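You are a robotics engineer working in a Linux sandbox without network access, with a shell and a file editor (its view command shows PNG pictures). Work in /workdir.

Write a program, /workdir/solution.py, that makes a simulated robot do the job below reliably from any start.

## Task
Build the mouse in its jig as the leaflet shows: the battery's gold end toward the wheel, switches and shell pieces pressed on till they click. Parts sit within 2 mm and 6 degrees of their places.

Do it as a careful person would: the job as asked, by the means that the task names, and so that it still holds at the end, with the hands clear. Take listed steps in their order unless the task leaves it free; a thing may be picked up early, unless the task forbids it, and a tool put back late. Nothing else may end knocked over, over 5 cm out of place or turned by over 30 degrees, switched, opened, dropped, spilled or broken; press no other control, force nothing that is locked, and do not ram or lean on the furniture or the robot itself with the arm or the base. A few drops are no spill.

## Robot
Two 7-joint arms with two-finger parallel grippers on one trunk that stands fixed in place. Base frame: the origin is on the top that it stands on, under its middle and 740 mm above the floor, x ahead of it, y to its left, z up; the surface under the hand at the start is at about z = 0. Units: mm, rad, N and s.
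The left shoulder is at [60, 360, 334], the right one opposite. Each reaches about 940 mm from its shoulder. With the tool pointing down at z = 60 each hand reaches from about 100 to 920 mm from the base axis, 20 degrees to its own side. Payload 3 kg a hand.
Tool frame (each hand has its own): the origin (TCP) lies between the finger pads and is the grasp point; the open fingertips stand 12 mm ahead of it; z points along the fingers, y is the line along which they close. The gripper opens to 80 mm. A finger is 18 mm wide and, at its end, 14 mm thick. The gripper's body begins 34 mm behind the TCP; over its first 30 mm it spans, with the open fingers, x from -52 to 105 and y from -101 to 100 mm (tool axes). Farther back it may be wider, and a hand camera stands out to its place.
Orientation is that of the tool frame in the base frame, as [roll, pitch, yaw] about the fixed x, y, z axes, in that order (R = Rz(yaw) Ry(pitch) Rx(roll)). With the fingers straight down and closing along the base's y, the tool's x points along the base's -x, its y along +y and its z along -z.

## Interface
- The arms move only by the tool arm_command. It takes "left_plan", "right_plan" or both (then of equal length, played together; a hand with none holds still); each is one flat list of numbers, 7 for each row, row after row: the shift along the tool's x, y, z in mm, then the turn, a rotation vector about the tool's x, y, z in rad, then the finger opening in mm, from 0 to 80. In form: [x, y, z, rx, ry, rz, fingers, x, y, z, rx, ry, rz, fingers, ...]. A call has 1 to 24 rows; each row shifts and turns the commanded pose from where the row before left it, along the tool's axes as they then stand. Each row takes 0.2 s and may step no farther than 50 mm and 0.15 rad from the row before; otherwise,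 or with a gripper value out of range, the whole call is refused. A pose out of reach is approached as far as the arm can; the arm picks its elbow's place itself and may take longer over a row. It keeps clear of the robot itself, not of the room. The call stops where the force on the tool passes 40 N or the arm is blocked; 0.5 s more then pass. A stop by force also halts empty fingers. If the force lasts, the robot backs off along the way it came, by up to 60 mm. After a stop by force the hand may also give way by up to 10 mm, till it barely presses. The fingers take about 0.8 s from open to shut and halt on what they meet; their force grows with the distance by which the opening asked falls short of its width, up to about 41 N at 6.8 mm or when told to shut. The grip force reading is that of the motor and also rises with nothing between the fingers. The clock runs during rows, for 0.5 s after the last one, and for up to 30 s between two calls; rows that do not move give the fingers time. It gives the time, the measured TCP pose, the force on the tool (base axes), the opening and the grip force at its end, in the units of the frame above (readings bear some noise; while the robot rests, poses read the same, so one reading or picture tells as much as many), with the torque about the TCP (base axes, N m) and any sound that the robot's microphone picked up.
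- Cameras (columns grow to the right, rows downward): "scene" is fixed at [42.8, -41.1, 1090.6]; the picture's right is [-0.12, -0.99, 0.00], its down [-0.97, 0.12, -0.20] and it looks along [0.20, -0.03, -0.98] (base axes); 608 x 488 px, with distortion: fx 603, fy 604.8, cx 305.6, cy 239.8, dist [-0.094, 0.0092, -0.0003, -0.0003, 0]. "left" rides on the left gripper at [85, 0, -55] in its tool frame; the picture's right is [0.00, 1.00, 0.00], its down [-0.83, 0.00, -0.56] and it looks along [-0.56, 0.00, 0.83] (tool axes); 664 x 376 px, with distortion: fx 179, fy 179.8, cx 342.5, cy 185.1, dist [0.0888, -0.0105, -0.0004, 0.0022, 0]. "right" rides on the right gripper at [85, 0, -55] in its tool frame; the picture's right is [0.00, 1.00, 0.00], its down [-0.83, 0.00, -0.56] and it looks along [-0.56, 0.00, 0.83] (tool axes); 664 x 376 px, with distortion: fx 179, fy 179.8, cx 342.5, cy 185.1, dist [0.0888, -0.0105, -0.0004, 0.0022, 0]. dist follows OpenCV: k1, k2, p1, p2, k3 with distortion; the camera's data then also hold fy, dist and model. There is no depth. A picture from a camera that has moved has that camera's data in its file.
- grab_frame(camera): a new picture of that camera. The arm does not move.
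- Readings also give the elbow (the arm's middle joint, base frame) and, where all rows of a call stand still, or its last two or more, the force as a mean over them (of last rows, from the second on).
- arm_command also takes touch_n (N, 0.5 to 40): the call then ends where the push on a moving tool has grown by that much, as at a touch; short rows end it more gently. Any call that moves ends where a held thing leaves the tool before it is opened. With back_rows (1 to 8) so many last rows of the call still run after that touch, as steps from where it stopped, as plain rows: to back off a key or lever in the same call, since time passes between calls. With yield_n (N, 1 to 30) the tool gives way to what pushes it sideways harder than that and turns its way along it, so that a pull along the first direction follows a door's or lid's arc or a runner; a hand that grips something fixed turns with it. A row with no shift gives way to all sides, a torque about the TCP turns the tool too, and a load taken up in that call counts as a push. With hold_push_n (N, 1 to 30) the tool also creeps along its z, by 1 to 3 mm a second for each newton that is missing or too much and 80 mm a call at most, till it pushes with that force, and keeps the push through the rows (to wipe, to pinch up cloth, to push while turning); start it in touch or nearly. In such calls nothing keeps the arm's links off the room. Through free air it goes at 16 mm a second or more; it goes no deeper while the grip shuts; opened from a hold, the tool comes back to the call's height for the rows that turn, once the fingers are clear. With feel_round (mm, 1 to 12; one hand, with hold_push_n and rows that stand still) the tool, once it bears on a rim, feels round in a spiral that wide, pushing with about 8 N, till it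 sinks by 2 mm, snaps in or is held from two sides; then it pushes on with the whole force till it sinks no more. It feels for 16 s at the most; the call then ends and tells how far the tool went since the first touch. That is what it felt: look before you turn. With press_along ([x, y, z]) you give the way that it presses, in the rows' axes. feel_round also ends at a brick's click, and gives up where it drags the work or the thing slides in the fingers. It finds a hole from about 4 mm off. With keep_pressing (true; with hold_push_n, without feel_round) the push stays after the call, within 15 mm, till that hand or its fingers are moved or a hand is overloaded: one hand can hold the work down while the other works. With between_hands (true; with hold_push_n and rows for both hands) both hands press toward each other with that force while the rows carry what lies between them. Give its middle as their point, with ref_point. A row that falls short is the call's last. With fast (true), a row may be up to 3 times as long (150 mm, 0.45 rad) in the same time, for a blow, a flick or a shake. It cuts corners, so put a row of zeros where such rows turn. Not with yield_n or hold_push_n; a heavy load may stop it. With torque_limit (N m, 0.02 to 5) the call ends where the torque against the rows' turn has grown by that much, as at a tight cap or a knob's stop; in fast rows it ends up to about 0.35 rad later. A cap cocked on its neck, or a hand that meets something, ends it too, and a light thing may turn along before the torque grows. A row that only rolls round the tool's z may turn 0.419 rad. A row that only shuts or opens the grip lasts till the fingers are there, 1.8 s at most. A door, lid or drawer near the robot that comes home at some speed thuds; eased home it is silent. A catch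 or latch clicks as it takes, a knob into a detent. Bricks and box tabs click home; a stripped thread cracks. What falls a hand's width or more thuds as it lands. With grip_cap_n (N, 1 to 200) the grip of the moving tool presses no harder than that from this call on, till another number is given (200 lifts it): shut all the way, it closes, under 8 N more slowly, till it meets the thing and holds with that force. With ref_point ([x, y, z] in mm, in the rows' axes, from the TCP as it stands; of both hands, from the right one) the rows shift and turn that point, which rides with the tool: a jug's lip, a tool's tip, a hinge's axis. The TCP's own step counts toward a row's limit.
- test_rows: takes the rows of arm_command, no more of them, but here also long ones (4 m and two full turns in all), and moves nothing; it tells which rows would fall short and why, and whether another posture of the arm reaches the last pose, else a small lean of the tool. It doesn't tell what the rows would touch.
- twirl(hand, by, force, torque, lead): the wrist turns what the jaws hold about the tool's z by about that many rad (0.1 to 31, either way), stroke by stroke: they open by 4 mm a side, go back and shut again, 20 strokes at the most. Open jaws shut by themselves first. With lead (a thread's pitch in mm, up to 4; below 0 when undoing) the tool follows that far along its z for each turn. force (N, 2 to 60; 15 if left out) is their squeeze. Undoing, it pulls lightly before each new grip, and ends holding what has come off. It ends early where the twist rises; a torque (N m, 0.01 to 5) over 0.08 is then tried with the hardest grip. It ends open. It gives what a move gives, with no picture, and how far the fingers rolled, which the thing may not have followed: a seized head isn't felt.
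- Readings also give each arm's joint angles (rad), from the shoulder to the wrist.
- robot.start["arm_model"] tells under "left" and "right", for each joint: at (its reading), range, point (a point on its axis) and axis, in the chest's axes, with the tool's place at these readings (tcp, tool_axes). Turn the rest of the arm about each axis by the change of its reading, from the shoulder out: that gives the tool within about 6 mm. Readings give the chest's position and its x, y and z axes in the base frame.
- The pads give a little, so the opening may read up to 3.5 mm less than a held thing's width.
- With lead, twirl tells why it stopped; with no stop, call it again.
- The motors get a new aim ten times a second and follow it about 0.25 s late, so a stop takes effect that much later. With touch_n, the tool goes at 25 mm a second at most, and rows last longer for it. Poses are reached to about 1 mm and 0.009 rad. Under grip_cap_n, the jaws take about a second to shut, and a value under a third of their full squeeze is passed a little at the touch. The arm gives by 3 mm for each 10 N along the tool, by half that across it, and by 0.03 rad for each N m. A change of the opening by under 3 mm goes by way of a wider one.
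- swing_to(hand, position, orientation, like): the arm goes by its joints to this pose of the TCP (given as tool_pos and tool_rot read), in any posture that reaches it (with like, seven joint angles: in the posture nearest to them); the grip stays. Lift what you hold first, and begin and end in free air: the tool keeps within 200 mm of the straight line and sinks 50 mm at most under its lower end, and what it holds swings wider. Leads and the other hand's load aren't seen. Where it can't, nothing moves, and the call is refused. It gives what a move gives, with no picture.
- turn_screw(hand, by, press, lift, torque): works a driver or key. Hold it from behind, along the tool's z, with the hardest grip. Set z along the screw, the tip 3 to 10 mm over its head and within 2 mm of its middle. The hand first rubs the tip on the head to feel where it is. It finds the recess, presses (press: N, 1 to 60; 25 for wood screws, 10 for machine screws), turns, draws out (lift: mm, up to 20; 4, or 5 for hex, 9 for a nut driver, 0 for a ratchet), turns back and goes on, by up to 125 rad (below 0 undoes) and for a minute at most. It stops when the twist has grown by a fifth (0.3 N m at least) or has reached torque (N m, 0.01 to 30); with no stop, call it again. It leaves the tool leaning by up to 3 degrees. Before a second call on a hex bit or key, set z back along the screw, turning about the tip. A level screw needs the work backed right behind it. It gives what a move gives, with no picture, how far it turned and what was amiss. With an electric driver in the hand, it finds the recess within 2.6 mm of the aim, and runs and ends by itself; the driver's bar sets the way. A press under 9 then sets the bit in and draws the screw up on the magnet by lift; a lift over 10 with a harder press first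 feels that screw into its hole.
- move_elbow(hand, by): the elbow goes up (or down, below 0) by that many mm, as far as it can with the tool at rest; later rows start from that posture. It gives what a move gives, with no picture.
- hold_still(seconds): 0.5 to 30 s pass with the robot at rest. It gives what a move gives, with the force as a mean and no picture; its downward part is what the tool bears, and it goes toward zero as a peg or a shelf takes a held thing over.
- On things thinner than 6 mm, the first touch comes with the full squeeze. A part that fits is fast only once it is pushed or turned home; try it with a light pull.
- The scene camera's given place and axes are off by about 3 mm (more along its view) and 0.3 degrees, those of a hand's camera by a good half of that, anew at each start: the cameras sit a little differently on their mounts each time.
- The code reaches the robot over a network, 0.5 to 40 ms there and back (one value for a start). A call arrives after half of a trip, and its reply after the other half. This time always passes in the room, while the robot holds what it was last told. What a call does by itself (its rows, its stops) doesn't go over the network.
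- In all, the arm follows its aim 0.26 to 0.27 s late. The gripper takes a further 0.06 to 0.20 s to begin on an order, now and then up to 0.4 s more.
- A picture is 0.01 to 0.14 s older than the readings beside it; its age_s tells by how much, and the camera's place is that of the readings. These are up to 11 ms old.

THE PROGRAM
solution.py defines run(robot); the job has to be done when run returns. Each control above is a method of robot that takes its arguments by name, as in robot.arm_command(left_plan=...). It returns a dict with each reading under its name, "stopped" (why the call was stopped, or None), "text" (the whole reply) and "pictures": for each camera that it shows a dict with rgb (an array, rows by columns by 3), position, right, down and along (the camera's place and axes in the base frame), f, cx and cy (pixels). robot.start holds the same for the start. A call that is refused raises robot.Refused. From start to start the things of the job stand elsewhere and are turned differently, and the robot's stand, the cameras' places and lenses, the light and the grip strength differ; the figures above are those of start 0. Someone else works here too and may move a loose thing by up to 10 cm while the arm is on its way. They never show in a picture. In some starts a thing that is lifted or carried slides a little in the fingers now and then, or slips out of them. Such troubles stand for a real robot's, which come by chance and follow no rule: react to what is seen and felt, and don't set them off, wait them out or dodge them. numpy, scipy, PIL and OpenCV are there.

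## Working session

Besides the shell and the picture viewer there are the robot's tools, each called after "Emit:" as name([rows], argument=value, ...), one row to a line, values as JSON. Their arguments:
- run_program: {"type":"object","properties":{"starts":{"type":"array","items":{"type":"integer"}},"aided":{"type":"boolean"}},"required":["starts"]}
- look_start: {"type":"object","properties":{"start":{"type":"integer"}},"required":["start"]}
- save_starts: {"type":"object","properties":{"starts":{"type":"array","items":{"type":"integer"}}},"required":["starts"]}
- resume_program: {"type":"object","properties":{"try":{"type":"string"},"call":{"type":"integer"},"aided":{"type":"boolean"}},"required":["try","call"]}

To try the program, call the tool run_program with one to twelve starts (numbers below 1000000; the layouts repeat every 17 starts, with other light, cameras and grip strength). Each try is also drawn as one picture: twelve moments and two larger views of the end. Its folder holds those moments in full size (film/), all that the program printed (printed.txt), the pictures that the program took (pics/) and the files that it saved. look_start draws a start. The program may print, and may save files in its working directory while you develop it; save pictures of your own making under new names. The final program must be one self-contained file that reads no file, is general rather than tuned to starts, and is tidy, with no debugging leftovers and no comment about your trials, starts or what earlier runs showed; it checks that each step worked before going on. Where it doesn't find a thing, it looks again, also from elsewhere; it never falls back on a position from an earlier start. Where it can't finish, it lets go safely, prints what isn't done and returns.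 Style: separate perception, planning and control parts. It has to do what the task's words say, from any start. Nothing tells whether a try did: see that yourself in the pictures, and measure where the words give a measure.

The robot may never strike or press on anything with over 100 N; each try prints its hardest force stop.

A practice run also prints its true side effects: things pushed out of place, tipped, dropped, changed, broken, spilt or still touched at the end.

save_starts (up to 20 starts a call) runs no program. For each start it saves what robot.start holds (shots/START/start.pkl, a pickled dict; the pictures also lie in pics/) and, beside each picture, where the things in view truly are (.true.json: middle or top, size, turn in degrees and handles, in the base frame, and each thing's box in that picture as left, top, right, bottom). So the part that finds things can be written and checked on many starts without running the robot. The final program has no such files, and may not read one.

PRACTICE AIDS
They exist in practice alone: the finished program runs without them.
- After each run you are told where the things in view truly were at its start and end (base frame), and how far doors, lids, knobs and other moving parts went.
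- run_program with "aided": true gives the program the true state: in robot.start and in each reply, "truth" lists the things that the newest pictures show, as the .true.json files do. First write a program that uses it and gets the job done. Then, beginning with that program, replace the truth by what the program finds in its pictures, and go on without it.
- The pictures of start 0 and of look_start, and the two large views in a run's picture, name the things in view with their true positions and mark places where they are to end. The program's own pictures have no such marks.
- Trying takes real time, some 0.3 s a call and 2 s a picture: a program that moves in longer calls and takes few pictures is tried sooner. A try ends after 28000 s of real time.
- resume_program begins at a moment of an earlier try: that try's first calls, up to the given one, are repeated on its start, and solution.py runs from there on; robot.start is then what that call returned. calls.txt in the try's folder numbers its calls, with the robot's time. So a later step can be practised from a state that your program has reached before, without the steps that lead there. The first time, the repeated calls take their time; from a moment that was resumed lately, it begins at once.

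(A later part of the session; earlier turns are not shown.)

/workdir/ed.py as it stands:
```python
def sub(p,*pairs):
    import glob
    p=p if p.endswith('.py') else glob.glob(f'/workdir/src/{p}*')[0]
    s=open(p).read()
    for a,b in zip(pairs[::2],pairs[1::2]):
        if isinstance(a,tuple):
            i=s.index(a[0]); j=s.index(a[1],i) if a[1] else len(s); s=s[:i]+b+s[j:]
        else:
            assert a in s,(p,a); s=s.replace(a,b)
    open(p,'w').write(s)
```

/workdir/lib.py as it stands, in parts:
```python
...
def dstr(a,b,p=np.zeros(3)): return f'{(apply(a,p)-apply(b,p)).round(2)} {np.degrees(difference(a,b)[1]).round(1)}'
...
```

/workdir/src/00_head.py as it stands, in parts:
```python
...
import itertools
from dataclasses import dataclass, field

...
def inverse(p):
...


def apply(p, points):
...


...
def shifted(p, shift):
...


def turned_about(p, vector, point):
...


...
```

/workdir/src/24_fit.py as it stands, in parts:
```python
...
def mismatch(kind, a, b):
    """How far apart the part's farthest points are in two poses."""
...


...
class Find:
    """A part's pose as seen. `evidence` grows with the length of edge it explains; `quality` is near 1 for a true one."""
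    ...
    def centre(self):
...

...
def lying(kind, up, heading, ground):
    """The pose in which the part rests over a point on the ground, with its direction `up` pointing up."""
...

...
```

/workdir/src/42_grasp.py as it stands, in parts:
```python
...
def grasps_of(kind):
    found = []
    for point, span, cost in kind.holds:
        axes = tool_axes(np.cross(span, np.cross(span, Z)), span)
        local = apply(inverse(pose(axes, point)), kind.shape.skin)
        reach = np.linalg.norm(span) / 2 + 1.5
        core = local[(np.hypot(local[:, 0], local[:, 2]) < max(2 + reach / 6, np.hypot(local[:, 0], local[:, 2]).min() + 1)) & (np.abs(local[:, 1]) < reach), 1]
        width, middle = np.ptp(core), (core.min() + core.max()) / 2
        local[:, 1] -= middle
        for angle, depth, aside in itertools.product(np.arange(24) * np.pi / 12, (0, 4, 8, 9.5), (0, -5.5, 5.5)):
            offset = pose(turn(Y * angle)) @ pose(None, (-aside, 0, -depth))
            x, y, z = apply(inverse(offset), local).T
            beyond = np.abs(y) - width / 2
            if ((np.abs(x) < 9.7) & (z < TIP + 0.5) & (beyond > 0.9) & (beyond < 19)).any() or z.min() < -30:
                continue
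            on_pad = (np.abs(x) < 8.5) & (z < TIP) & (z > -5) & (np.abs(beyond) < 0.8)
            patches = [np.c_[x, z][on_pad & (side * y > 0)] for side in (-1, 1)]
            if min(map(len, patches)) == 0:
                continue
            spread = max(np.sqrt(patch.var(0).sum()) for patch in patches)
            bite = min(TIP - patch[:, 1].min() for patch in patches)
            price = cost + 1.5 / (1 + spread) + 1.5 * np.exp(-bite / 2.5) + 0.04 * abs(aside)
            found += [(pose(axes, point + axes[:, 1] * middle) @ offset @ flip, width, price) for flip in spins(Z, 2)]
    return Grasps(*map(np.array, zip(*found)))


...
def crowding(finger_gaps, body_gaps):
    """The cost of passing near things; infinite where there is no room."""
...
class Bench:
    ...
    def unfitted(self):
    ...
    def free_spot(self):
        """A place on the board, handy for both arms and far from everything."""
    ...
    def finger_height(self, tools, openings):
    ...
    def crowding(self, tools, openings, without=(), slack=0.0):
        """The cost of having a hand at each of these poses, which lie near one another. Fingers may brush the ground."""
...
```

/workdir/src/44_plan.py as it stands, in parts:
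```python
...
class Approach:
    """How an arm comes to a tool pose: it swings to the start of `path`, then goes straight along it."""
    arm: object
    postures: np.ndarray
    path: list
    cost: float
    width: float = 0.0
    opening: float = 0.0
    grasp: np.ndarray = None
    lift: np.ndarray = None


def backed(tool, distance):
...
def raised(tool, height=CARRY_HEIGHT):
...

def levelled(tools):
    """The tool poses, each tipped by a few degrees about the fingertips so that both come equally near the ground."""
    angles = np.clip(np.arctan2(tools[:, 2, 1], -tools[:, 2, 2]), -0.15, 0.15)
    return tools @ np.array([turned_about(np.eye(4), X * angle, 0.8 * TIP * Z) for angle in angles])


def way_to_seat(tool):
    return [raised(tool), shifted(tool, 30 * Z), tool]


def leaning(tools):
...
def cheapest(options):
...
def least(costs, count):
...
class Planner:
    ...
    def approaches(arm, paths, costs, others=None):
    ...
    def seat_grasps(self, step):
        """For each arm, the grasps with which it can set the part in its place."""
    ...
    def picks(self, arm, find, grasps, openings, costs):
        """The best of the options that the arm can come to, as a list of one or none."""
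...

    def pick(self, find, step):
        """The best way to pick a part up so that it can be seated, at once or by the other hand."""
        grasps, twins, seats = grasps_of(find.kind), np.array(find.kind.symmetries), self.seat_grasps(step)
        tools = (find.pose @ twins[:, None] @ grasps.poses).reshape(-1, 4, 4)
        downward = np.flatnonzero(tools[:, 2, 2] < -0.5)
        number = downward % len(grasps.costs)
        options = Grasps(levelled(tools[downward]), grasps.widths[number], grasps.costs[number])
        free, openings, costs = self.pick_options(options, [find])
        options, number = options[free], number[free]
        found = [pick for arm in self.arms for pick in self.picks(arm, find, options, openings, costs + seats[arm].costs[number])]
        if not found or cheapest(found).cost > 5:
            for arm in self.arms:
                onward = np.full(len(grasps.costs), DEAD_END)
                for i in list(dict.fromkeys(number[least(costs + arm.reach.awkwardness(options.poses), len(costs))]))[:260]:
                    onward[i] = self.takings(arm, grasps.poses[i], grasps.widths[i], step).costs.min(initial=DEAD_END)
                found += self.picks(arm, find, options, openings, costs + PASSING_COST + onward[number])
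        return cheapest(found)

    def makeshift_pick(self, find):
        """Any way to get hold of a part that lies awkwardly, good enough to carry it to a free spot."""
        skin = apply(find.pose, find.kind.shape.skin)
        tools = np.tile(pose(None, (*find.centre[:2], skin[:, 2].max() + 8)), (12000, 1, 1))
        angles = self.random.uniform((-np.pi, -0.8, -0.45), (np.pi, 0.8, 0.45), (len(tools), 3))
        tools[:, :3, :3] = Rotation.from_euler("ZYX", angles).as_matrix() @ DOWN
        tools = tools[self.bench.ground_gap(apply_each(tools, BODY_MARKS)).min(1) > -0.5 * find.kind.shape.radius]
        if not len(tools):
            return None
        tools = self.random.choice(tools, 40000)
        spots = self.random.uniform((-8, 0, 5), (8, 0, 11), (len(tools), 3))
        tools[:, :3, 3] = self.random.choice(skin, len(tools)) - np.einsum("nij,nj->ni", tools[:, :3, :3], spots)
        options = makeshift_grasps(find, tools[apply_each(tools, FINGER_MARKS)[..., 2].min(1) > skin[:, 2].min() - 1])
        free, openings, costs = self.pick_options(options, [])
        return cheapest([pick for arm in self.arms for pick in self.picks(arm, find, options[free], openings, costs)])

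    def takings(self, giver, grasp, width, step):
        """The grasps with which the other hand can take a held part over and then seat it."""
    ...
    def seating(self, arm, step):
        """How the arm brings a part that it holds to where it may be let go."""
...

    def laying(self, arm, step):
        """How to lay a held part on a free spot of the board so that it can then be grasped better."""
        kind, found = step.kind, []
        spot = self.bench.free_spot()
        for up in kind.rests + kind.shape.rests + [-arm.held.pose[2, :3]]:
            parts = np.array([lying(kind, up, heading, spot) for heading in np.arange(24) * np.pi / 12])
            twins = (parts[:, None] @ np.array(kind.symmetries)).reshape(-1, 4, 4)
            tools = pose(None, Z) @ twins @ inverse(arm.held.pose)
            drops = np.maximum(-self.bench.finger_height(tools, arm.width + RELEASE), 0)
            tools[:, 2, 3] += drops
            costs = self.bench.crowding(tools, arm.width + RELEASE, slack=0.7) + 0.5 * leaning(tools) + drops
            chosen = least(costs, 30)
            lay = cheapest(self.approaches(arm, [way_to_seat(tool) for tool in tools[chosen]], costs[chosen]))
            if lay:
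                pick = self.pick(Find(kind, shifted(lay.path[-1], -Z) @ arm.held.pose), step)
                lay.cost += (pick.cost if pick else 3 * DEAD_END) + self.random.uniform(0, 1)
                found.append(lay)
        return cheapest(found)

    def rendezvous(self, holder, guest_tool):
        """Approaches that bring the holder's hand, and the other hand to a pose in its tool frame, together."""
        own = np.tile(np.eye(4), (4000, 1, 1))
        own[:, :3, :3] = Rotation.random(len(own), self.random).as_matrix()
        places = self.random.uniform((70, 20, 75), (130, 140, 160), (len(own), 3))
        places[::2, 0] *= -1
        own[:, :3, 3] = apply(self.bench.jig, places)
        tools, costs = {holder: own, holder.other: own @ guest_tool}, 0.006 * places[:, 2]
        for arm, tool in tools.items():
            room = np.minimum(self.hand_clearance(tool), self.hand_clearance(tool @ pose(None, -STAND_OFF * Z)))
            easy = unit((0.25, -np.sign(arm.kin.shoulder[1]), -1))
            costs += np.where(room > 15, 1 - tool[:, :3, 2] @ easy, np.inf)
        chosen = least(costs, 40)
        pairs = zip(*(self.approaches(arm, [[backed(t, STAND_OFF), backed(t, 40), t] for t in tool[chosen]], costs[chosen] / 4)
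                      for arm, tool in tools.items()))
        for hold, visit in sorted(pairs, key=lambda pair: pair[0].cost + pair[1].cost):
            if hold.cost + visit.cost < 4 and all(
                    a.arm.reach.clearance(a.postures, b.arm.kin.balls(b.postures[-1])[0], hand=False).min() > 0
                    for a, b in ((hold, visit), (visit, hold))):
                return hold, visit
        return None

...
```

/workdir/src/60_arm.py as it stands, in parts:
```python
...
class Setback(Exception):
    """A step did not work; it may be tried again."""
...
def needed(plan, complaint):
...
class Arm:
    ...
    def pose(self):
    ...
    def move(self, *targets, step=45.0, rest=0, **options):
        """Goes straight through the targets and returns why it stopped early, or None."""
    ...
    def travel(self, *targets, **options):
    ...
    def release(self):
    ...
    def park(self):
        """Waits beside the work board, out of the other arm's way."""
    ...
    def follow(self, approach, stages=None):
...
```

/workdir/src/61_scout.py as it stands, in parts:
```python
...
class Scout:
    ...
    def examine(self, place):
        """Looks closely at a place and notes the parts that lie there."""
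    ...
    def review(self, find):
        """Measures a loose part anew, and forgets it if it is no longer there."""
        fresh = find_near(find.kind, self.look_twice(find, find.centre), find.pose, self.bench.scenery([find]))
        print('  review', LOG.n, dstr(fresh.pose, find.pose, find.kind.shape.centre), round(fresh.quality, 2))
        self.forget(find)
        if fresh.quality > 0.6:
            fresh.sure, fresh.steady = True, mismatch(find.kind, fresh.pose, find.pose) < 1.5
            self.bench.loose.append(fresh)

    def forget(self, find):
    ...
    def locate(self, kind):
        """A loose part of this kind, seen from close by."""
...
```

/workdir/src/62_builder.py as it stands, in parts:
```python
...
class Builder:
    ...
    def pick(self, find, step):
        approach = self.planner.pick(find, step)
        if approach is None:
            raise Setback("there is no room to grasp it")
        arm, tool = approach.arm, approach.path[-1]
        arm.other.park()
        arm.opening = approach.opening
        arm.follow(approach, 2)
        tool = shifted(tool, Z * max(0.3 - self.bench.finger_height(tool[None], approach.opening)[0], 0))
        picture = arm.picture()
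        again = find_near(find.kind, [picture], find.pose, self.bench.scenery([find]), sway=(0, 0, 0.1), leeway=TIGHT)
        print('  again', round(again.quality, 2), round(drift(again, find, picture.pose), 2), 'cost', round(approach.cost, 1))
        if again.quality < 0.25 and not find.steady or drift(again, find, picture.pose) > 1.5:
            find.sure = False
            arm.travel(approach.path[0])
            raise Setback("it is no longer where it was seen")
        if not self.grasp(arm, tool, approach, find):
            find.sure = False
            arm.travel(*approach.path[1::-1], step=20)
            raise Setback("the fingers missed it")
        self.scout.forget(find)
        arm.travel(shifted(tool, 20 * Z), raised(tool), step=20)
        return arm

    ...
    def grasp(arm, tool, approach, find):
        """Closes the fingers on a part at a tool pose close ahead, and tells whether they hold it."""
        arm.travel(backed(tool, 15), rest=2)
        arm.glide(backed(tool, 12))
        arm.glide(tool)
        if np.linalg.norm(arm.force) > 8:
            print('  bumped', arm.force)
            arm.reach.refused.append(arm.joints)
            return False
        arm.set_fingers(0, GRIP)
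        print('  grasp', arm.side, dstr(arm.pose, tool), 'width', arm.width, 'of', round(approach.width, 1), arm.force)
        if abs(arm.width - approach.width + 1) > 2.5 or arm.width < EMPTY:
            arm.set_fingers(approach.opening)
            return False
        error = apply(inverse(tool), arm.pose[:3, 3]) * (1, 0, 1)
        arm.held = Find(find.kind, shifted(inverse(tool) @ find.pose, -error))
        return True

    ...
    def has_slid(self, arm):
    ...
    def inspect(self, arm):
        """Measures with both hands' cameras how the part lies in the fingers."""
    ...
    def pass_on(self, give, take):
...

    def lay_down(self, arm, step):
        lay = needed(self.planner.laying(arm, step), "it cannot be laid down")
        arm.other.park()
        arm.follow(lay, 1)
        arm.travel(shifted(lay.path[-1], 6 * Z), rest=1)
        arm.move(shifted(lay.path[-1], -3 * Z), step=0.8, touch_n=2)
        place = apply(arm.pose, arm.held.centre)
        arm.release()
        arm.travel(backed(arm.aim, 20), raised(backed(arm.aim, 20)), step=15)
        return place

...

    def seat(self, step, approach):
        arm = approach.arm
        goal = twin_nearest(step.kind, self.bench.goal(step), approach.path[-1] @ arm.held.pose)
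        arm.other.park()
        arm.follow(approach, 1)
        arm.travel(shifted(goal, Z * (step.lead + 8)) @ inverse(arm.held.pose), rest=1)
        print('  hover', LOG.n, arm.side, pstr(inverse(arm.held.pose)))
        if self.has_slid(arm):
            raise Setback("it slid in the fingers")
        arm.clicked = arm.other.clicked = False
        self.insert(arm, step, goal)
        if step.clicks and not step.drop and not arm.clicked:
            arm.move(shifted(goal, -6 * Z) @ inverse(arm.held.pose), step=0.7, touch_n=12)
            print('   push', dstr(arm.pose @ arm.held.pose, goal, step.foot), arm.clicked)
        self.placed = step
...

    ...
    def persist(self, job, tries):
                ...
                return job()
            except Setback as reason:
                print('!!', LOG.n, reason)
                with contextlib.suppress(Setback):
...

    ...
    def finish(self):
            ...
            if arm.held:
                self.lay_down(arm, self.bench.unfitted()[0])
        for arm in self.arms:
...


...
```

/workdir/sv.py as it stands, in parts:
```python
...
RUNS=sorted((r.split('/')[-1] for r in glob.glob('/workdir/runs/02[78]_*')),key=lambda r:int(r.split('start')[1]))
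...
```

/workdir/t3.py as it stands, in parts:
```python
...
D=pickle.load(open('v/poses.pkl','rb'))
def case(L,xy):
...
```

```bash
cd /workdir && cat src/24_fit.py src/26_survey.py; cat sv.py
```

```text
def sphere_points(count):
    z = np.linspace(1, -1, 2 * count + 1)[1::2]
    angles = np.arange(count) * np.pi * (3 - np.sqrt(5))
    return np.c_[np.sqrt(1 - z * z) * np.cos(angles), np.sqrt(1 - z * z) * np.sin(angles), z]


ASPECTS = sphere_points(260)
EDGE_DIRECTIONS = 16
CHANCE = 0.08


@functools.cache
def template(shape, aspect, count=72):
    """Points spread over the edges that show from one side, the edges' directions there, and their length."""
    side = ASPECTS[aspect]
    lens = Lens(shape.centre + 115 * side, shape.centre, 1.2 * shape.radius + 2, 3.0, np.cross(side, Z + 0.01))
    outline = lens.outline(shape, np.eye(4))
    total = np.cumsum(outline.lengths * np.where(outline.crease, 0.4, 1))
    chosen = np.searchsorted(total, (np.arange(count) + 0.5) * total[-1] / count)
    tangents = unit(np.diff(shape.vertices[outline.ends[chosen]], axis=1)[:, 0])
    sense = ((tangents @ lens.pose[:3, :2])[:, ::-1] * (1, -1) * outline.across[chosen]).sum(1)
    return outline.points[chosen], tangents * np.where(sense < 0, -1, 1)[:, None], total[-1]


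def edge_maps(view, kind, slack):
    """For each outward direction, how well an edge of the part would suit each pixel."""
    angles = np.arange(EDGE_DIRECTIONS) * 2 * np.pi / EDGE_DIRECTIONS
    likeness, (gx, gy), maps = view.likeness(kind), view.gradient, []
    disc = cv2.getStructuringElement(cv2.MORPH_ELLIPSE, (2 * max(1, round(slack * view.scale)) + 1,) * 2)
    for c, s in zip(np.cos(angles).tolist(), np.sin(angles).tolist()):
        strength, parallel = edge_measures(gx, gy, c, s)
        inside = cv2.warpAffine(likeness, np.array([(1, 0, c * view.inset), (0, 1, s * view.inset)]), likeness.shape)
        merit = cv2.blur(cv2.dilate(strength * parallel * inside, disc), (3, 3))
        maps.append(np.where(view.blind, 2 * CHANCE, merit))
    return np.array(maps, np.float32)


def search(kind, views, poses, shifts, slack, keep):
    """The few best among all the poses, each tried with all the shifts."""
    shape, poses = kind.shape, np.asarray(poses)
    centres = poses[:, :3, :3] @ shape.centre + poses[:, :3, 3]
    scores = np.zeros((len(poses), len(shifts)), np.float32)
    for view in views:
        offsets = np.round(view.project(centres.mean(0) + shifts) - view.project(centres.mean(0))).astype(np.int32)
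        border = int(np.abs(offsets).max()) + 1
        maps = np.pad(edge_maps(view, kind, slack), ((0, 0), (border, border), (border, border)), constant_values=CHANCE)
        size = maps.shape[1]
        aspects = (np.einsum("ni,nij->nj", view.pose[:3, 3] - centres, poses[:, :3, :3]) @ ASPECTS.T).argmax(1)
        for aspect in np.unique(aspects):
            points, tangents, length = template(shape, aspect)
            group = np.flatnonzero(aspects == aspect)
            pixels, further = (view.project(apply_each(poses[group], p)) for p in (points, points + 0.1 * tangents))
            outward = np.arctan2(*np.moveaxis((further - pixels) * (-1, 1), -1, 0))
            layers = np.round(outward * EDGE_DIRECTIONS / (2 * np.pi)).astype(int) % EDGE_DIRECTIONS
            places = (np.clip(np.round(pixels), 0, view.size - 1).astype(int) + border) @ (1, size) + layers * size ** 2
            for i, place in zip(group, places):
                scores[i] += length * (maps.take(place[:, None] + offsets @ (1, size)).mean(0) - 2 * CHANCE)
    found = []
    for i in np.argsort(-scores.max(1))[:12 * keep]:
        at = shifted(poses[i], shifts[scores[i].argmax()])
        if len(found) < keep and not any(mismatch(kind, at, other) < 2.5 * slack for other in found):
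            found.append(at)
    return found


def twin_nearest(kind, at, target):
    """Of the poses that look like `at`, the one nearest to the target."""
    twins = at @ np.array(kind.symmetries)
    at = twins[np.einsum("nij,ij->n", twins[:, :3, :3], target[:3, :3]).argmax()]
    if kind.round_about is not None:
        at = at @ pose(turn(kind.round_about * turn_vector(at[:3, :3].T @ target[:3, :3])))
    return at


def mismatch(kind, a, b):
    """How far apart the part's farthest points are in two poses."""
    vertices = kind.shape.vertices
    return np.linalg.norm(apply(twin_nearest(kind, a, b), vertices) - apply(b, vertices), axis=1).max()


LOOSE = np.array([5, 5, 5, 0.3, 0.3, 0.3])
TIGHT = LOOSE / 25


def refine(shape, views, at, reaches=(1.5, 1.0, 0.7, 0.5, 0.5), leeway=LOOSE, expected=None):
    """Moves the pose till the shape's edges lie on those in the views; `leeway` ties it to the expected pose."""
    expected = at if expected is None else expected
    for reach in reaches:
        centre = apply(at, shape.centre)
        stiffness = np.diag(0.05 / np.square(leeway))
        pull = stiffness @ np.r_[apply(expected, shape.centre) - centre, difference(expected, at)[1]]
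        for view in views:
            outline = view.outline(shape, at)
            if not len(outline.points):
                continue
            misses, weights = view.match(outline, reach)
            weights = weights / (1 + (misses / (0.4 * reach)) ** 2) * min(view.sharpness / 2, 1) ** 2
            points = apply(at, outline.points)
            local = apply(inverse(view.pose), points)
            normals = np.c_[outline.across, -(outline.across * local[:, :2]).sum(1) / local[:, 2]]
            normals = normals * (view.focal / view.scale / local[:, 2:]) @ view.pose[:3, :3].T
            jacobian = np.c_[normals, np.cross(points - centre, normals)]
            stiffness += jacobian.T @ (jacobian * weights[:, None])
            pull += jacobian.T @ (weights * misses)
        step = np.linalg.solve(stiffness, pull)
        at = shifted(turned_about(at, step[3:], centre), step[:3])
    return at


@dataclass(eq=False)
class Find:
    """A part's pose as seen. `evidence` grows with the length of edge it explains; `quality` is near 1 for a true one."""
    kind: Kind
    pose: np.ndarray
    evidence: float = 0.0
    quality: float = 0.0
    sure: bool = False
    steady: bool = False

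    @property
    def centre(self):
        return apply(self.pose, self.kind.shape.centre)

    @property
    def marks(self):
        return apply(self.pose, thinned(self.kind.shape.skin, self.kind.shape.radius / 1.5))


def drift(a, b, camera):
    """How far apart two finds of one part look to a camera."""
    rays = [unit(apply(find.pose, find.kind.shape.vertices) - camera[:3, 3]) for find in (a, b)]
    return np.linalg.norm(rays[0] - rays[1], axis=1).mean() * np.linalg.norm(a.centre - camera[:3, 3])


def judge(kind, views, at):
    evidence = length = 0
    for view in views:
        outline = view.outline(kind.shape, at)
        if not len(outline.points):
            continue
        likeness = view.likeness(kind)
        strength, parallel = view.edge_strength(outline, np.array([-0.25, 0, 0.25]))
        inside = lookup(likeness, outline.pixels - outline.across * view.inset)
        weights = outline.lengths * np.where(outline.crease, 0.4, 1) * lookup(view.seen, outline.pixels)
        evidence += weights @ ((strength * parallel).max(1) * inside - CHANCE)
        colours = np.r_[kind.shape.colours, -1][outline.faces]
        for colour in np.unique(kind.shape.colours):
            body = cv2.erode(np.float32(colours == colour), np.ones((5, 5))) * view.seen
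            evidence -= 0.1 * (1 - kind.mirrors) ** 2 * (body * (1 - view.resemblance(colour))).sum() / view.scale ** 2
        length += weights.sum()
    return Find(kind, at, evidence / len(views), evidence / (length + 10) / kind.clarity)


def best_fit(kind, views, guesses, leeway=LOOSE, expected=None):
    finds = [judge(kind, views, refine(kind.shape, views, at, (1.6, 1.0, 0.7), leeway)) for at in guesses]
    finds = sorted(finds, key=lambda find: -find.evidence)[:2]
    finds = [judge(kind, views, refine(kind.shape, views, find.pose, (1.0, 0.7, 0.5, 0.5), leeway, expected))
             for find in finds]
    return max(finds, key=lambda find: find.evidence)


def views_of(pictures, centre, radius, holder=None, things=()):
    """Views of a point, given in the base frame or in the holder's tool frame, with what hides it."""
    views = []
    for picture in pictures:
        frame = picture.hands[holder][1] if holder else np.eye(4)
        view = View(picture, centre, radius, frame)
        for shape, at in [*((hand_shape(opening), at) for opening, at in picture.hands.values()), *things]:
            view.hide_behind(shape, inverse(frame) @ at)
        views.append(view)
    return views


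def lattice(step, *reaches):
    """Points within an ellipsoid round the origin."""
    axes = [np.arange(-int(reach / step), int(reach / step) + 1) * step for reach in reaches]
    points = np.stack(np.meshgrid(*axes), -1).reshape(-1, 3)
    return points[np.linalg.norm(points / np.maximum(reaches, 1e-6), axis=1) < 1.05]


def distinct_ups(kind, ups):
    """Leaves out the directions that the part's symmetry makes alike."""
    kept = []
    for up in ups:
        if kind.round_about is not None:
            along = up @ kind.round_about
            up = along * kind.round_about + np.sqrt(max(1 - along ** 2, 0)) * (X if kind.round_about[2] else Z)
        if all((np.array(kind.symmetries)[:, :3, :3] @ up @ other).max() < 0.99 for other in kept):
            kept.append(up)
    return kept


def lying(kind, up, heading, ground):
    """The pose in which the part rests over a point on the ground, with its direction `up` pointing up."""
    rotation = turn(Z * heading) @ tool_axes(up, Y if abs(up[1]) < 0.9 else X).T
    lowest = (kind.shape.vertices @ up).min()
    return pose(rotation, ground - rotation @ kind.shape.centre * (1, 1, 0) - lowest * Z)


def find_lying(kind, pictures, ground, reach, things, any_way=False):
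    """The part's pose near a point on the ground: at rest there, or else leaning in any way."""
    views = views_of(pictures, ground + Z * 0.45 * kind.shape.radius, 1.25 * kind.shape.radius + reach, things=things)
    slack = max(0.6, kind.shape.radius / 25)
    ups = distinct_ups(kind, ASPECTS if any_way else kind.rests + kind.shape.rests)
    poses = [lying(kind, up, heading, ground) for up in ups for heading in np.arange(0, 2 * np.pi, np.pi / 20)]
    shifts = lattice(1.6 * slack, reach, reach, 0)
    if any_way:
        shifts = lattice(2 * slack, reach, reach, 9)
        shifts = shifts[shifts[:, 2] > -3]
    return best_fit(kind, views, search(kind, views, poses, shifts, slack, 14 if any_way else 6),
                    LOOSE if any_way else LOOSE * (1, 1, 0.1, 0.3, 0.3, 1))


def find_near(kind, pictures, expected, things, holder=None, reach=(4, 4, 4), sway=(0.2, 0.2, 0.2), leeway=LOOSE,
              fine=False):
    """The part's pose near the expected one, in the base frame or in the holder's tool frame."""
    centre = apply(expected, kind.shape.centre)
    views = views_of(pictures, centre, 1.15 * kind.shape.radius + max(reach), holder, things)
    slack, twist_step = (0.7, 0.015) if fine else (max(0.6, kind.shape.radius / 30), 0.1)
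    poses = [turned_about(expected, twist, centre) for twist in lattice(twist_step, *sway)]
    guesses = search(kind, views, poses, lattice(1.6 * slack, *reach), slack, 4)
    find = best_fit(kind, views, [expected] + guesses, leeway, expected)
    find.pose = twin_nearest(kind, find.pose, expected)
    return find
SHADE = 0.25
TABLE_EDGE = -55.0


def find_jig(picture):
    """The rough pose of the dark oval base on the brown board, or None."""
    grid = flat_grid((400, 0, -BOARD_LOW[2]), 450, 700, 0.5)
    rgb, seen = picture.sample(grid)
    tone = tones(cv2.GaussianBlur(rgb, (0, 0), 1)) - picture.cast
    dark, brown = (resemblance(tone, colour) * seen for colour in (DARK, BROWN))
    best = 0, None, None
    for heading in np.arange(0, np.pi, np.pi / 36):
        radius = np.linalg.norm(flat_grid(0, 90, 90, 0.5) @ turn(Z * heading) / (29, 57, 1), axis=2)
        inside, ring = np.float32(radius < 1), np.float32(np.abs(radius - 1.3) < 0.2)
        score = cv2.filter2D(dark, -1, inside / inside.sum()) * cv2.filter2D(brown, -1, ring / ring.sum()) ** 2
        if score.max() > best[0]:
            best = score.max(), grid.reshape(-1, 3)[score.argmax()], heading
    score, middle, heading = best
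    if score < 0.55:
        return None
    jigs = [pose(turn(Z * (heading + flip + more)), middle) for flip in (0, np.pi) for more in np.arange(-20, 21) / 100]
    points, votes = grid[::2, ::2, :], ((brown - 0.3) * seen)[::2, ::2]
    return max(jigs, key=lambda jig: votes[box_distance(apply(inverse(jig), points - Z), BOARD_LOW, BOARD_HIGH) < 0].sum())


def running_median(image, seen, length=25, step=6):
    """The median of what is seen over a long stretch of each row."""
    coarse, hidden = image[:, step // 2::step], ~seen[:, step // 2::step, None]
    coarse = np.where(hidden, np.float32(hidden.cumsum(1) % 2 * 18 - 9), coarse)
    return np.repeat(ndimage.median_filter(coarse, (1, length, 1), mode="mirror"), step, 1)


def oddness(tone, ground, seen):
    """How much the tones stand out from those of the ground; soft shadows and the ground's own edges count for little."""
    lowest, highest = cv2.erode(ground, disc(2)), cv2.dilate(ground, disc(2))
    change = tone - np.clip(tone, lowest, highest)
    change *= seen[..., None] & (np.abs(change) < 5)
    light, tint = change[..., 0], np.linalg.norm(change[..., 1:], axis=-1)
    sharp = np.sqrt(cv2.GaussianBlur(np.square(light - cv2.GaussianBlur(light, (0, 0), 2.5)), (0, 0), 1.2))
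    even = cv2.dilate((highest - lowest)[..., 0], disc(2)) < 0.3
    return np.maximum(np.hypot(light - np.clip(light, -SHADE, 0), 2.5 * tint), np.minimum(3.5 * sharp, 0.25) * even)


def disc(radius):
    return cv2.getStructuringElement(cv2.MORPH_ELLIPSE, (2 * radius + 1,) * 2)


def crosses_boxes(start, ends, boxes):
    """Whether the straight ways from one point to many pass through any of the boxes."""
    shares = (boxes - start) / (ends - start + 1e-9)[..., None, None, :]
    return (np.maximum(shares.min(-2).max(-1), 0) < np.minimum(shares.max(-2).min(-1), 1)).any(-1)


def usual_weight(kind):
    """How much such a part usually stands out, summed over its area."""
    return 1.2 * kind.shape.radius ** 1.7


def has_colours(picture, place, kind):
    view = View(picture, place, 13)
    return np.max([view.resemblance(colour) for colour in kind.colours], 0).sum() / view.scale ** 2 > 0.35 * usual_weight(kind)


def merit(find):
    return find.evidence * (1 - 0.4 / find.quality) if find else 0


@dataclass(eq=False)
class Spot:
    """A patch that stands out from the ground: its points on the map, their tones, and how much each stands out."""
    camera: np.ndarray
    points: np.ndarray
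    tones: np.ndarray
    weights: np.ndarray

    @property
    def weight(self):
        return self.weights.sum()

    def distance(self, point):
        return min(np.linalg.norm(self.points - point, axis=1).min(), np.linalg.norm(self.points.mean(0) - point))

    def share_of(self, kind):
        return self.weights * np.maximum(np.max([resemblance(self.tones, c) for c in kind.colours], 0), 0.6 * (kind is WEIGHT))

    def promise(self, kind):
        """From 0 to 1: whether enough of the patch, and not far too much, has the colours of such a part."""
        usual = usual_weight(kind)
        return min(self.share_of(kind).sum() / usual, 1) * min(6 * usual / self.weight, 1) ** 0.3

    def place(self, kind, level):
        """Where on the ground such a part would lie."""
        weights = self.share_of(kind) + 1e-6
        some = self.points[::1 + len(self.points) // 200]
        near = np.linalg.norm(some[:, None] - self.points, axis=2) < 1.5 * kind.shape.radius
        middle = np.average(self.points, 0, weights * near[(near @ weights).argmax()])
        middle += (self.camera - middle) * (level + 0.4 * kind.shape.radius - middle[2]) / (self.camera[2] - middle[2])
        return np.r_[middle[:2], level]


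class GroundMap:
    """A picture laid flat at the board's height, a millimetre to the pixel, with what stands out in it."""

    def __init__(self, picture, bench):
        self.bench, self.camera = bench, picture.pose[:3, 3]
        half = 6 * int(0.24 * self.camera[2])
        self.frame = bench.jig @ pose(None, (apply(inverse(bench.jig), self.camera) - half) * (1, 1, 0))
        self.grid = apply(self.frame, np.dstack([*np.meshgrid(*[np.arange(2 * half)] * 2), np.zeros((2 * half,) * 2)]))
        rgb, seen = picture.sample(self.grid)
        coarse = self.grid[3::6, 3::6]
        rays = coarse[:, :, None] + (self.camera - coarse)[:, :, None] * np.linspace(-0.06, 0.9, 13)[:, None]
        hidden = (bench.room.distance(rays) < 5).any(2) | (coarse[..., 0] < TABLE_EDGE)
        for opening, at in picture.hands.values():
            boxes = hand_boxes(opening)[:-CAMERA_BOXES] + np.array([(-2,), (2,)])
            hidden |= crosses_boxes(apply(inverse(at), self.camera), apply(inverse(at), coarse), boxes)
        seen &= cv2.resize(np.float32(hidden), seen.shape) < 0.3
        self.tone = tones(cv2.GaussianBlur(rgb, (0, 0), 0.7)) - picture.cast
        bare = seen & ~self.covered(bench.things(), 0)
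        grounds = running_median(self.tone, bare), running_median(self.tone.swapaxes(0, 1), bare.T).swapaxes(0, 1)
        self.oddness = np.minimum(*(oddness(self.tone, ground, seen) for ground in grounds))
        self.seen = seen & (unit(self.camera - self.grid)[..., 2] > 0.57)

    def pixels(self, points):
        flat = self.camera + (points - self.camera) * (self.camera[2] - self.frame[2, 3]) / (self.camera[2] - points[..., 2:])
        return tuple(np.clip(np.round(apply(inverse(self.frame), flat)[..., 1::-1]), 0, len(self.grid) - 1).astype(int).T)

    def covered(self, things, margin):
        mask = np.zeros(self.grid.shape[:2], np.uint8)
        for shape, at in things:
            mask[self.pixels(apply(at, shape.skin))] = 1
        return cv2.dilate(mask, disc(1 + margin)) > 0

    def shows(self, points, margin=10):
        return cv2.erode(np.uint8(self.seen), disc(margin))[self.pixels(points)] > 0

    def spots(self):
        """The patches that none of the known things explains."""
        oddness = self.oddness * (self.seen & ~self.covered(self.bench.things(), 3))
        mask = cv2.morphologyEx(np.uint8(oddness > 0.16), cv2.MORPH_OPEN, np.ones((2, 2)))
        labels, found = ndimage.label(cv2.dilate(mask, disc(2)))[0] * mask, []
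        for pixels in ndimage.value_indices(labels, ignore_value=0).values():
            points = self.grid[pixels]
            at_corner = (np.abs(apply(inverse(self.bench.jig), points.mean(0)) - (BOARD_LOW, BOARD_HIGH)).min(0) < 20).all()
            found.append(Spot(self.camera, points, self.tone[pixels], np.minimum(oddness[pixels] - 0.12, 0.6) / (1 + 9 * at_corner)))
        return [spot for spot in found if spot.weight > 7]

    def spot_at(self, place):
        """The strongest spot close to a place, or None."""
        middle = self.grid[self.pixels(place)]
        near = [spot for spot in self.spots() if spot.distance(middle) < 25]
        return max(near, key=lambda spot: spot.weight, default=None)

    def accounts_for(self, find, spot):
        """Whether the part, lying as found, would make the spot or a fair share of it."""
        made = spot.weights @ self.covered([(find.kind.shape, find.pose)], 2)[self.pixels(spot.points)]
        return made > 0.3 * min(spot.weight, usual_weight(find.kind))

    def identify(self, spot, pictures, kinds, any_way=False):
        """The part that best explains a spot in pictures from several sides, or None."""
        finds = []
        for kind in (kind for kind in kinds if spot.promise(kind) > (0.1 if any_way else 0.04)):
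            reach = 8 + 0.5 * kind.shape.radius
            around = spot.place(kind, self.frame[2, 3]) + lattice(reach, reach, reach, 0)
            for level in np.unique(self.bench.level(around).round(1))[:1 if any_way else 2]:
                finds.append(find_lying(kind, pictures, spot.place(kind, level), reach, self.bench.scenery(), any_way))
        finds = [find for find in finds if find.quality > 0.4 and self.accounts_for(find, spot)]
        return max((find for find in finds if find.quality > 0.7 or merit(find) > 10), key=merit, default=None)


class Hunt:
    """The state of one search over the table: what has been seen and which places have been examined."""

    def __init__(self, bench, start, half_width):
        self.bench, self.start = bench, start
        points = apply(bench.jig, flat_grid((0, -50, 0), half_width, 280, 0.05).reshape(-1, 3))
        points[:, 2] = bench.level(points)
        self.unseen = points[(points[:, 0] > -10) & (bench.room.distance(points + 5 * Z) > 5)]
        self.maps, self.examined = [], []

    def add(self, ground, target):
        self.maps.append(ground)
        self.unseen = self.unseen[~ground.shows(self.unseen)]
        self.give_up(target)

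    def give_up(self, target):
        self.unseen = self.unseen[np.linalg.norm(self.unseen - target, axis=1) > 50]

    def next_target(self):
        """Where a picture would show most of what is unseen, preferably near the start; None when all is seen."""
        if len(self.unseen) < 5:
            return None
        gain = cKDTree(self.unseen).query_ball_point(self.unseen, 110, return_length=True)
        return self.unseen[(gain / (80 + np.linalg.norm(self.unseen - self.start, axis=1))).argmax()]

    def best_lead(self, kinds):
        """How promising (0 to 2) the best spot not yet examined is for these kinds, and its place."""
        leads = [(min(spot.weight / 60, 1) + max(map(spot.promise, kinds)), spot) for ground in self.maps for spot in ground.spots()
                 if all(spot.distance(ground.grid[ground.pixels(place)]) > 10 for place in self.examined)]
        if not leads:
            return 0, None
        value, spot = max(leads, key=lambda lead: lead[0] + 1e-5 * lead[1].weight)
        kind = max(KINDS, key=lambda kind: spot.promise(kind) * kind.shape.radius)
        return value, spot.place(kind, self.bench.level(spot.points.mean(0))) + 0.4 * kind.shape.radius * Z
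from drv import *
import glob,lib
RUNS=sorted((r.split('/')[-1] for r in glob.glob('/workdir/runs/02[78]_*')),key=lambda r:int(r.split('start')[1]))
def setup(run):
    info=pickle.load(open(f'/workdir/runs/{run}/info.pkl','rb')); return offline(run,info['state'],info['state']),info
```

```bash
cd /workdir && cat > t5.py <<'EOF'
from t3 import *
for L in (4,8,12,15,10):
    run=[r for r in RUNS if int(r[-2:])%17==L][0]
    p=[p for k,p in D[run] if KINDS[k] is KEY][0]
    b,f,s,run,info=case(L,apply(p,KEY.shape.centre)[:2])
    a=b.planner.pick(f,s); g=inverse(f.pose)@a.path[-1]
    print(L,f.centre.round(),'up',f.pose[2,:3],'cost',round(a.cost,1),a.arm.side,'w',round(a.width,1),'tcp',g[:3,3],'z',g[:3,2],'y',g[:3,1])
    S=b.planner.seat_grasps(s)
    if L==4:
      for arm in b.arms:
        for i in least(S[arm].costs,40)[::3]: print('  seat',arm.side,round(S[arm].costs[i],1),round(S[arm].widths[i],1),S[arm].poses[i][:3,3],S[arm].poses[i][:3,2],S[arm].poses[i][:3,0])
    print('  takings',b.planner.takings(a.arm,g,a.width,s).costs.min())
print(KEY.shape.rests)
EOF
python t5.py
```

```text
4 [436. -79.  16.] up [-0.99  0.05  0.09] cost 14.9 left w 2.1 tcp [-9.49  0.52 12.  ] z [ 1.   -0.05  0.  ] y [-0.05 -1.    0.  ]
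  seat left 0.4 9.0 [ 0.  -5.  26.1] [ 0.  0. -1.] [ 0. -1.  0.]
  seat left 0.5 9.0 [ 0.  -5.  30.1] [ 0.  0. -1.] [0. 1. 0.]
  seat left 0.5 9.0 [ 0.  -5.  26.1] [ 0.   -0.26 -0.97] [ 0.    0.97 -0.26]
  seat left 0.6 9.0 [ 0.  -5.  34.1] [ 0.  0. -1.] [0. 1. 0.]
  seat left 0.6 9.0 [ 0.   -7.07 33.83] [ 0.    0.26 -0.97] [0.   0.97 0.26]
  seat left 0.7 9.0 [ 0.  -5.  35.6] [ 0.  0. -1.] [0. 1. 0.]
  seat left 0.7 9.0 [ 0.   -2.54 35.28] [ 0.   -0.26 -0.97] [ 0.   -0.97  0.26]
  seat left 0.7 9.0 [ 0.   -2.54 35.28] [ 0.   -0.26 -0.97] [ 0.    0.97 -0.26]
  seat left 0.7 9.0 [ 0.  -5.  26.1] [ 0.   -0.5  -0.87] [ 0.   -0.87  0.5 ]
  seat left 0.8 9.0 [ 0.   -3.   29.56] [ 0.   -0.5  -0.87] [ 0.    0.87 -0.5 ]
  seat left 0.8 9.0 [  0.   -10.31  27.52] [ 0.   -0.26 -0.97] [ 0.   -0.97  0.26]
  seat left 0.8 9.0 [ 0.   -9.28 31.39] [ 0.   -0.26 -0.97] [ 0.   -0.97  0.26]
  seat left 0.8 9.0 [ 0.   -9.28 31.39] [ 0.   -0.26 -0.97] [ 0.    0.97 -0.26]
  seat left 0.9 9.0 [ 0.   -7.46 35.28] [ 0.    0.26 -0.97] [ 0.   -0.97 -0.26]
  seat right 0.6 9.0 [ 0.  -5.  26.1] [ 0.   -0.26 -0.97] [ 0.    0.97 -0.26]
  seat right 0.7 9.0 [ 0.   -3.96 29.96] [ 0.   -0.26 -0.97] [ 0.   -0.97  0.26]
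  seat right 0.8 9.0 [ 0.   -3.   29.56] [ 0.   -0.5  -0.87] [ 0.    0.87 -0.5 ]
  seat right 0.8 9.0 [ 0.  -5.  26.1] [ 0.   -0.5  -0.87] [ 0.   -0.87  0.5 ]
  seat right 0.8 9.0 [ 0.   -1.   33.03] [ 0.   -0.5  -0.87] [ 0.   -0.87  0.5 ]
  seat right 0.9 9.0 [ 0.   -0.25 34.33] [ 0.   -0.5  -0.87] [ 0.   -0.87  0.5 ]
  seat right 1.0 9.0 [ 0.  -5.  26.1] [ 0.  0. -1.] [0. 1. 0.]
  seat right 1.0 9.0 [ 0.  -5.  30.1] [ 0.  0. -1.] [ 0. -1.  0.]
  seat right 1.0 9.0 [ 0.   -9.28 31.39] [ 0.   -0.26 -0.97] [ 0.   -0.97  0.26]
  seat right 1.1 9.0 [ 0.  -5.  34.1] [ 0.  0. -1.] [ 0. -1.  0.]
  seat right 1.1 9.0 [ 0.  -5.  35.6] [ 0.  0. -1.] [0. 1. 0.]
  seat right 1.1 9.0 [ 0.    2.77 33.85] [ 0.   -0.26 -0.97] [ 0.    0.97 -0.26]
  seat right 1.2 9.0 [ 0.  -5.  35.6] [ 0.  0. -1.] [ 0. -1.  0.]
  seat right 1.2 9.0 [ 0.    2.38 32.4 ] [ 0.   -0.26 -0.97] [ 0.    0.97 -0.26]
  takings inf
8 [ 237. -310.   16.] up [-1.   -0.01  0.06] cost 15.7 left w 2.1 tcp [-10.98  -0.09  11.99] z [ 0.87  0.01 -0.5 ] y [-0.01  1.    0.  ]
  takings inf
12 [155. -24.   2.] up [-0.    0.9   0.44] cost 15.0 left w 9.0 tcp [-0.01  4.5  31.6 ] z [ 0. -1.  0.] y [-1. -0.  0.]
  takings inf
15 [156. -29.  16.] up [-1.   -0.    0.07] cost 15.2 left w 2.1 tcp [-10.6   -0.     9.15] z [ 0.97  0.   -0.26] y [ 0. -1. -0.]
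  takings infTraceback (most recent call last):
  File "/workdir/t5.py", line 3, in <module>
    run=[r for r in RUNS if int(r[-2:])%17==L][0]
        ~~~~~~~~~~~~~~~~~~~~~~~~~~~~~~~~~~~~~~^^^
IndexError: list index out of range
```

```bash
cd /workdir && cat > e.py <<'EOF'
from ed import sub
sub('44',('def levelled','def way_to_seat'),'''def levelled(tools):
    """The tool poses, each tipped by a few degrees about the fingertips so that these come evenly near the ground."""
    across, along = (np.arctan2(tools[:, 2, i], -tools[:, 2, 2]) for i in (1, 0))
    twists = np.outer(np.clip(across, -0.15, 0.15), X) - np.outer(along * (np.abs(along) < 0.14), Y)
    return tools @ np.array([turned_about(np.eye(4), twist, 0.8 * TIP * Z) for twist in twists])


''',
('    def laying(','    def rendezvous'),'''    def laying(self, arm, step=None):
        """How to lay a held part on a free spot of the board: as it now hangs, or as suits the step best."""
        kind, spot, found = arm.held.kind, self.bench.free_spot(), []
        ups = [(arm.pose @ arm.held.pose)[2, :3], -arm.held.pose[2, :3]]
        for up in kind.rests + kind.shape.rests + ups if step else ups:
            parts = np.array([lying(kind, up, heading, spot) for heading in np.arange(24) * np.pi / 12])
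            twins = (parts[:, None] @ np.array(kind.symmetries)).reshape(-1, 4, 4)
            tools = pose(None, Z) @ twins @ inverse(arm.held.pose)
            drops = np.maximum(-self.bench.finger_height(tools, arm.width + RELEASE), 0)
            tools[:, 2, 3] += drops
            costs = self.bench.crowding(tools, arm.width + RELEASE, slack=0.7) + 0.5 * leaning(tools) + drops
            chosen = least(costs, 30)
            lay = cheapest(self.approaches(arm, [way_to_seat(tool) for tool in tools[chosen]], costs[chosen]))
            if lay and step:
                at_rest = not any(up is other for other in ups)
                pick = at_rest and self.pick(Find(kind, shifted(lay.path[-1], -Z) @ arm.held.pose), step)
                lay.cost += (pick.cost if pick else DEAD_END) + self.random.uniform(0, 1)
            found += [lay] if lay else []
        return cheapest(found) if step else next(iter(found), None)

''')
sub('42','(0, 4, 8, 9.5)','(0, 4, 8, 9.6)')
sub('62',('    def pick(self','        arm, tool = approach'),'''    def pick(self, find, approach):
''',
'arm.travel(shifted(tool, 20 * Z), raised(tool), step=20)','arm.travel(approach.lift, approach.path[0], step=20)',
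'if abs(arm.width - approach.width + 1) > 2.5 or arm.width < EMPTY:','if arm.width < EMPTY or abs(arm.width - approach.width + 1) > 2.5 and not approach.makeshift:',
('    def lay_down','    def seat('),'''    def lay_down(self, arm, step=None):
        lay = needed(self.planner.laying(arm, step), "it cannot be laid down")
        arm.other.park()
        arm.follow(lay, 1)
        arm.travel(shifted(lay.path[-1], 12 * Z), rest=1)
        arm.move(shifted(lay.path[-1], -8 * Z), step=0.85, touch_n=3)
        place = apply(arm.pose, arm.held.centre)
        print('  laid', LOG.n, place.round(), dstr(arm.pose, lay.path[-1]), (arm.pose @ arm.held.pose)[2, :3])
        arm.release()
        arm.travel(*(backed(arm.aim, distance) for distance in (2, 6, 20)), raised(backed(arm.aim, 20)), step=15)
        return place

    def make_room(self, find):
        """Moves a part that lies awkwardly to a free spot, or else a part that is in its way."""
        near = sorted(self.bench.loose, key=lambda other: np.linalg.norm(other.centre - find.centre))
        for other in (other for other in near if np.linalg.norm(other.centre - find.centre) < 110):
            approach = self.planner.makeshift_pick(other)
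            if approach and not other.sure:
                return self.scout.review(other)
            if approach:
                return self.scout.examine(self.lay_down(self.pick(other, approach)))
        find.sure = False
        raise Setback("there is no room to grasp it")

    def take_up(self, step):
        for _ in range(6):
            find = self.scout.locate(step.kind)
            approach = self.planner.pick(find, step)
            if approach:
                return self.pick(find, approach)
            self.make_room(find)
        raise Setback("there is no room to grasp it")

    def fetch(self, step):
        """Gets the part into a hand, held so that it can be seated; gives that hand's way to the seat."""
        arm = next((arm for arm in self.arms if arm.held), None)
        doubtful = arm is not None
        for _ in range(7):
            arm = arm or self.take_up(step)
            if doubtful or step.kind in STEMMED or self.has_slid(arm):
                self.inspect(arm)
            known = arm.held.kind is step.kind and arm.held.quality > 0.35
            approach = known and self.planner.seating(arm, step)
            if approach:
                return approach
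            meeting = known and self.planner.meeting(arm, step)
            if meeting:
                arm, doubtful = self.pass_on(*meeting), True
            else:
                self.scout.examine(self.lay_down(arm, step if known else None))
                arm, doubtful = None, False
        raise Setback("no grasp was found with which it can be seated")

''',
'arm.held = Find(find.kind, shifted(inverse(tool) @ find.pose, -error))','arm.held = Find(find.kind, shifted(inverse(tool) @ find.pose, -error), quality=1.0)',
'self.lay_down(arm, self.bench.unfitted()[0])','self.lay_down(arm)',
'''    except Setback as reason:
        names''','''    except (Setback, Defeat, robot.Refused) as reason:
        names''',
'''    except Setback as reason:
        print(f"The hands''','''    except (Setback, Defeat, robot.Refused) as reason:
        print(f"The hands''')
sub('44','''    lift: np.ndarray = None
''','''    lift: np.ndarray = None
    makeshift: bool = False
''','''        return cheapest([pick for arm in self.arms for pick in self.picks(arm, find, options[free], openings, costs)])
''','''        best = cheapest([pick for arm in self.arms for pick in self.picks(arm, find, options[free], openings, costs)])
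        return best and replace(best, makeshift=True)
''')
sub('00','dataclass, field','dataclass, field, replace')
sub('61','if fresh.quality > 0.6:\n            fresh.sure, fresh.steady = True, mismatch(find.kind, fresh.pose, find.pose) < 1.5\n','fresh.sure, fresh.steady = True, mismatch(find.kind, fresh.pose, find.pose) < 1.5\n        if fresh.quality > (0.4 if fresh.steady else np.clip(0.8 * find.quality, 0.4, 0.6)):\n')
EOF
python e.py && sed -i 's/(4,8,12,15,10)/(4,8,12,15)/; s/if L==4:/if 0:/' t5.py && python t5.py; cat > t6.py <<'EOF'
from t3 import *
b,f,s,run,info=case(6,(182,-280))
print(f.kind.name,f.centre,f.pose[2,:3],apply(inverse(b.bench.jig),f.centre))
near=sorted(b.bench.loose,key=lambda o:np.linalg.norm(o.centre-f.centre))[1]
a=b.planner.makeshift_pick(near); print(near.kind.name,a and a.cost)
b.bench.loose.remove(near)
a=b.planner.pick(f,s) or b.planner.makeshift_pick(f); print(a and (a.cost,a.makeshift))
EOF
python t6.py
```

```text
4 [436. -79.  16.] up [-0.99  0.05  0.09] cost 14.8 left w 2.1 tcp [-9.54  0.52 12.89] z [ 0.99 -0.05 -0.09] y [-0.05 -1.    0.  ]
  takings inf
8 [ 237. -310.   16.] up [-1.   -0.01  0.06] cost 15.6 left w 2.1 tcp [-11.06  -0.09  12.04] z [ 0.87  0.01 -0.5 ] y [-0.01  1.    0.  ]
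  takings inf
12 [155. -24.   2.] up [-0.    0.9   0.44] cost 5.1 left w 5.8 tcp [-0.01  8.61  9.25] z [ 0.   -0.9  -0.44] y [1. 0. 0.]
  takings 0.9521069162289817
15 [156. -29.  16.] up [-1.   -0.    0.07] cost 15.0 left w 2.1 tcp [-9.57 -0.   12.71] z [ 1.    0.   -0.07] y [ 0. -1. -0.]
  takings inf
[array([1.  , 0.01, 0.06]), array([-1.  ,  0.01,  0.06]), array([-0.  , -1.  ,  0.08]), array([-0.  ,  0.91,  0.42]), array([-0.  , -0.09, -1.  ]), array([0., 1., 0.]), array([-0.,  0.,  1.])]
nose strip [ 181.54 -279.68    4.08] [ 0.02 -0.95 -0.3 ] [ 244.91 -118.13   -7.92]
right button 0.6198670018687262
(np.float64(4.944763979757587), True)
```

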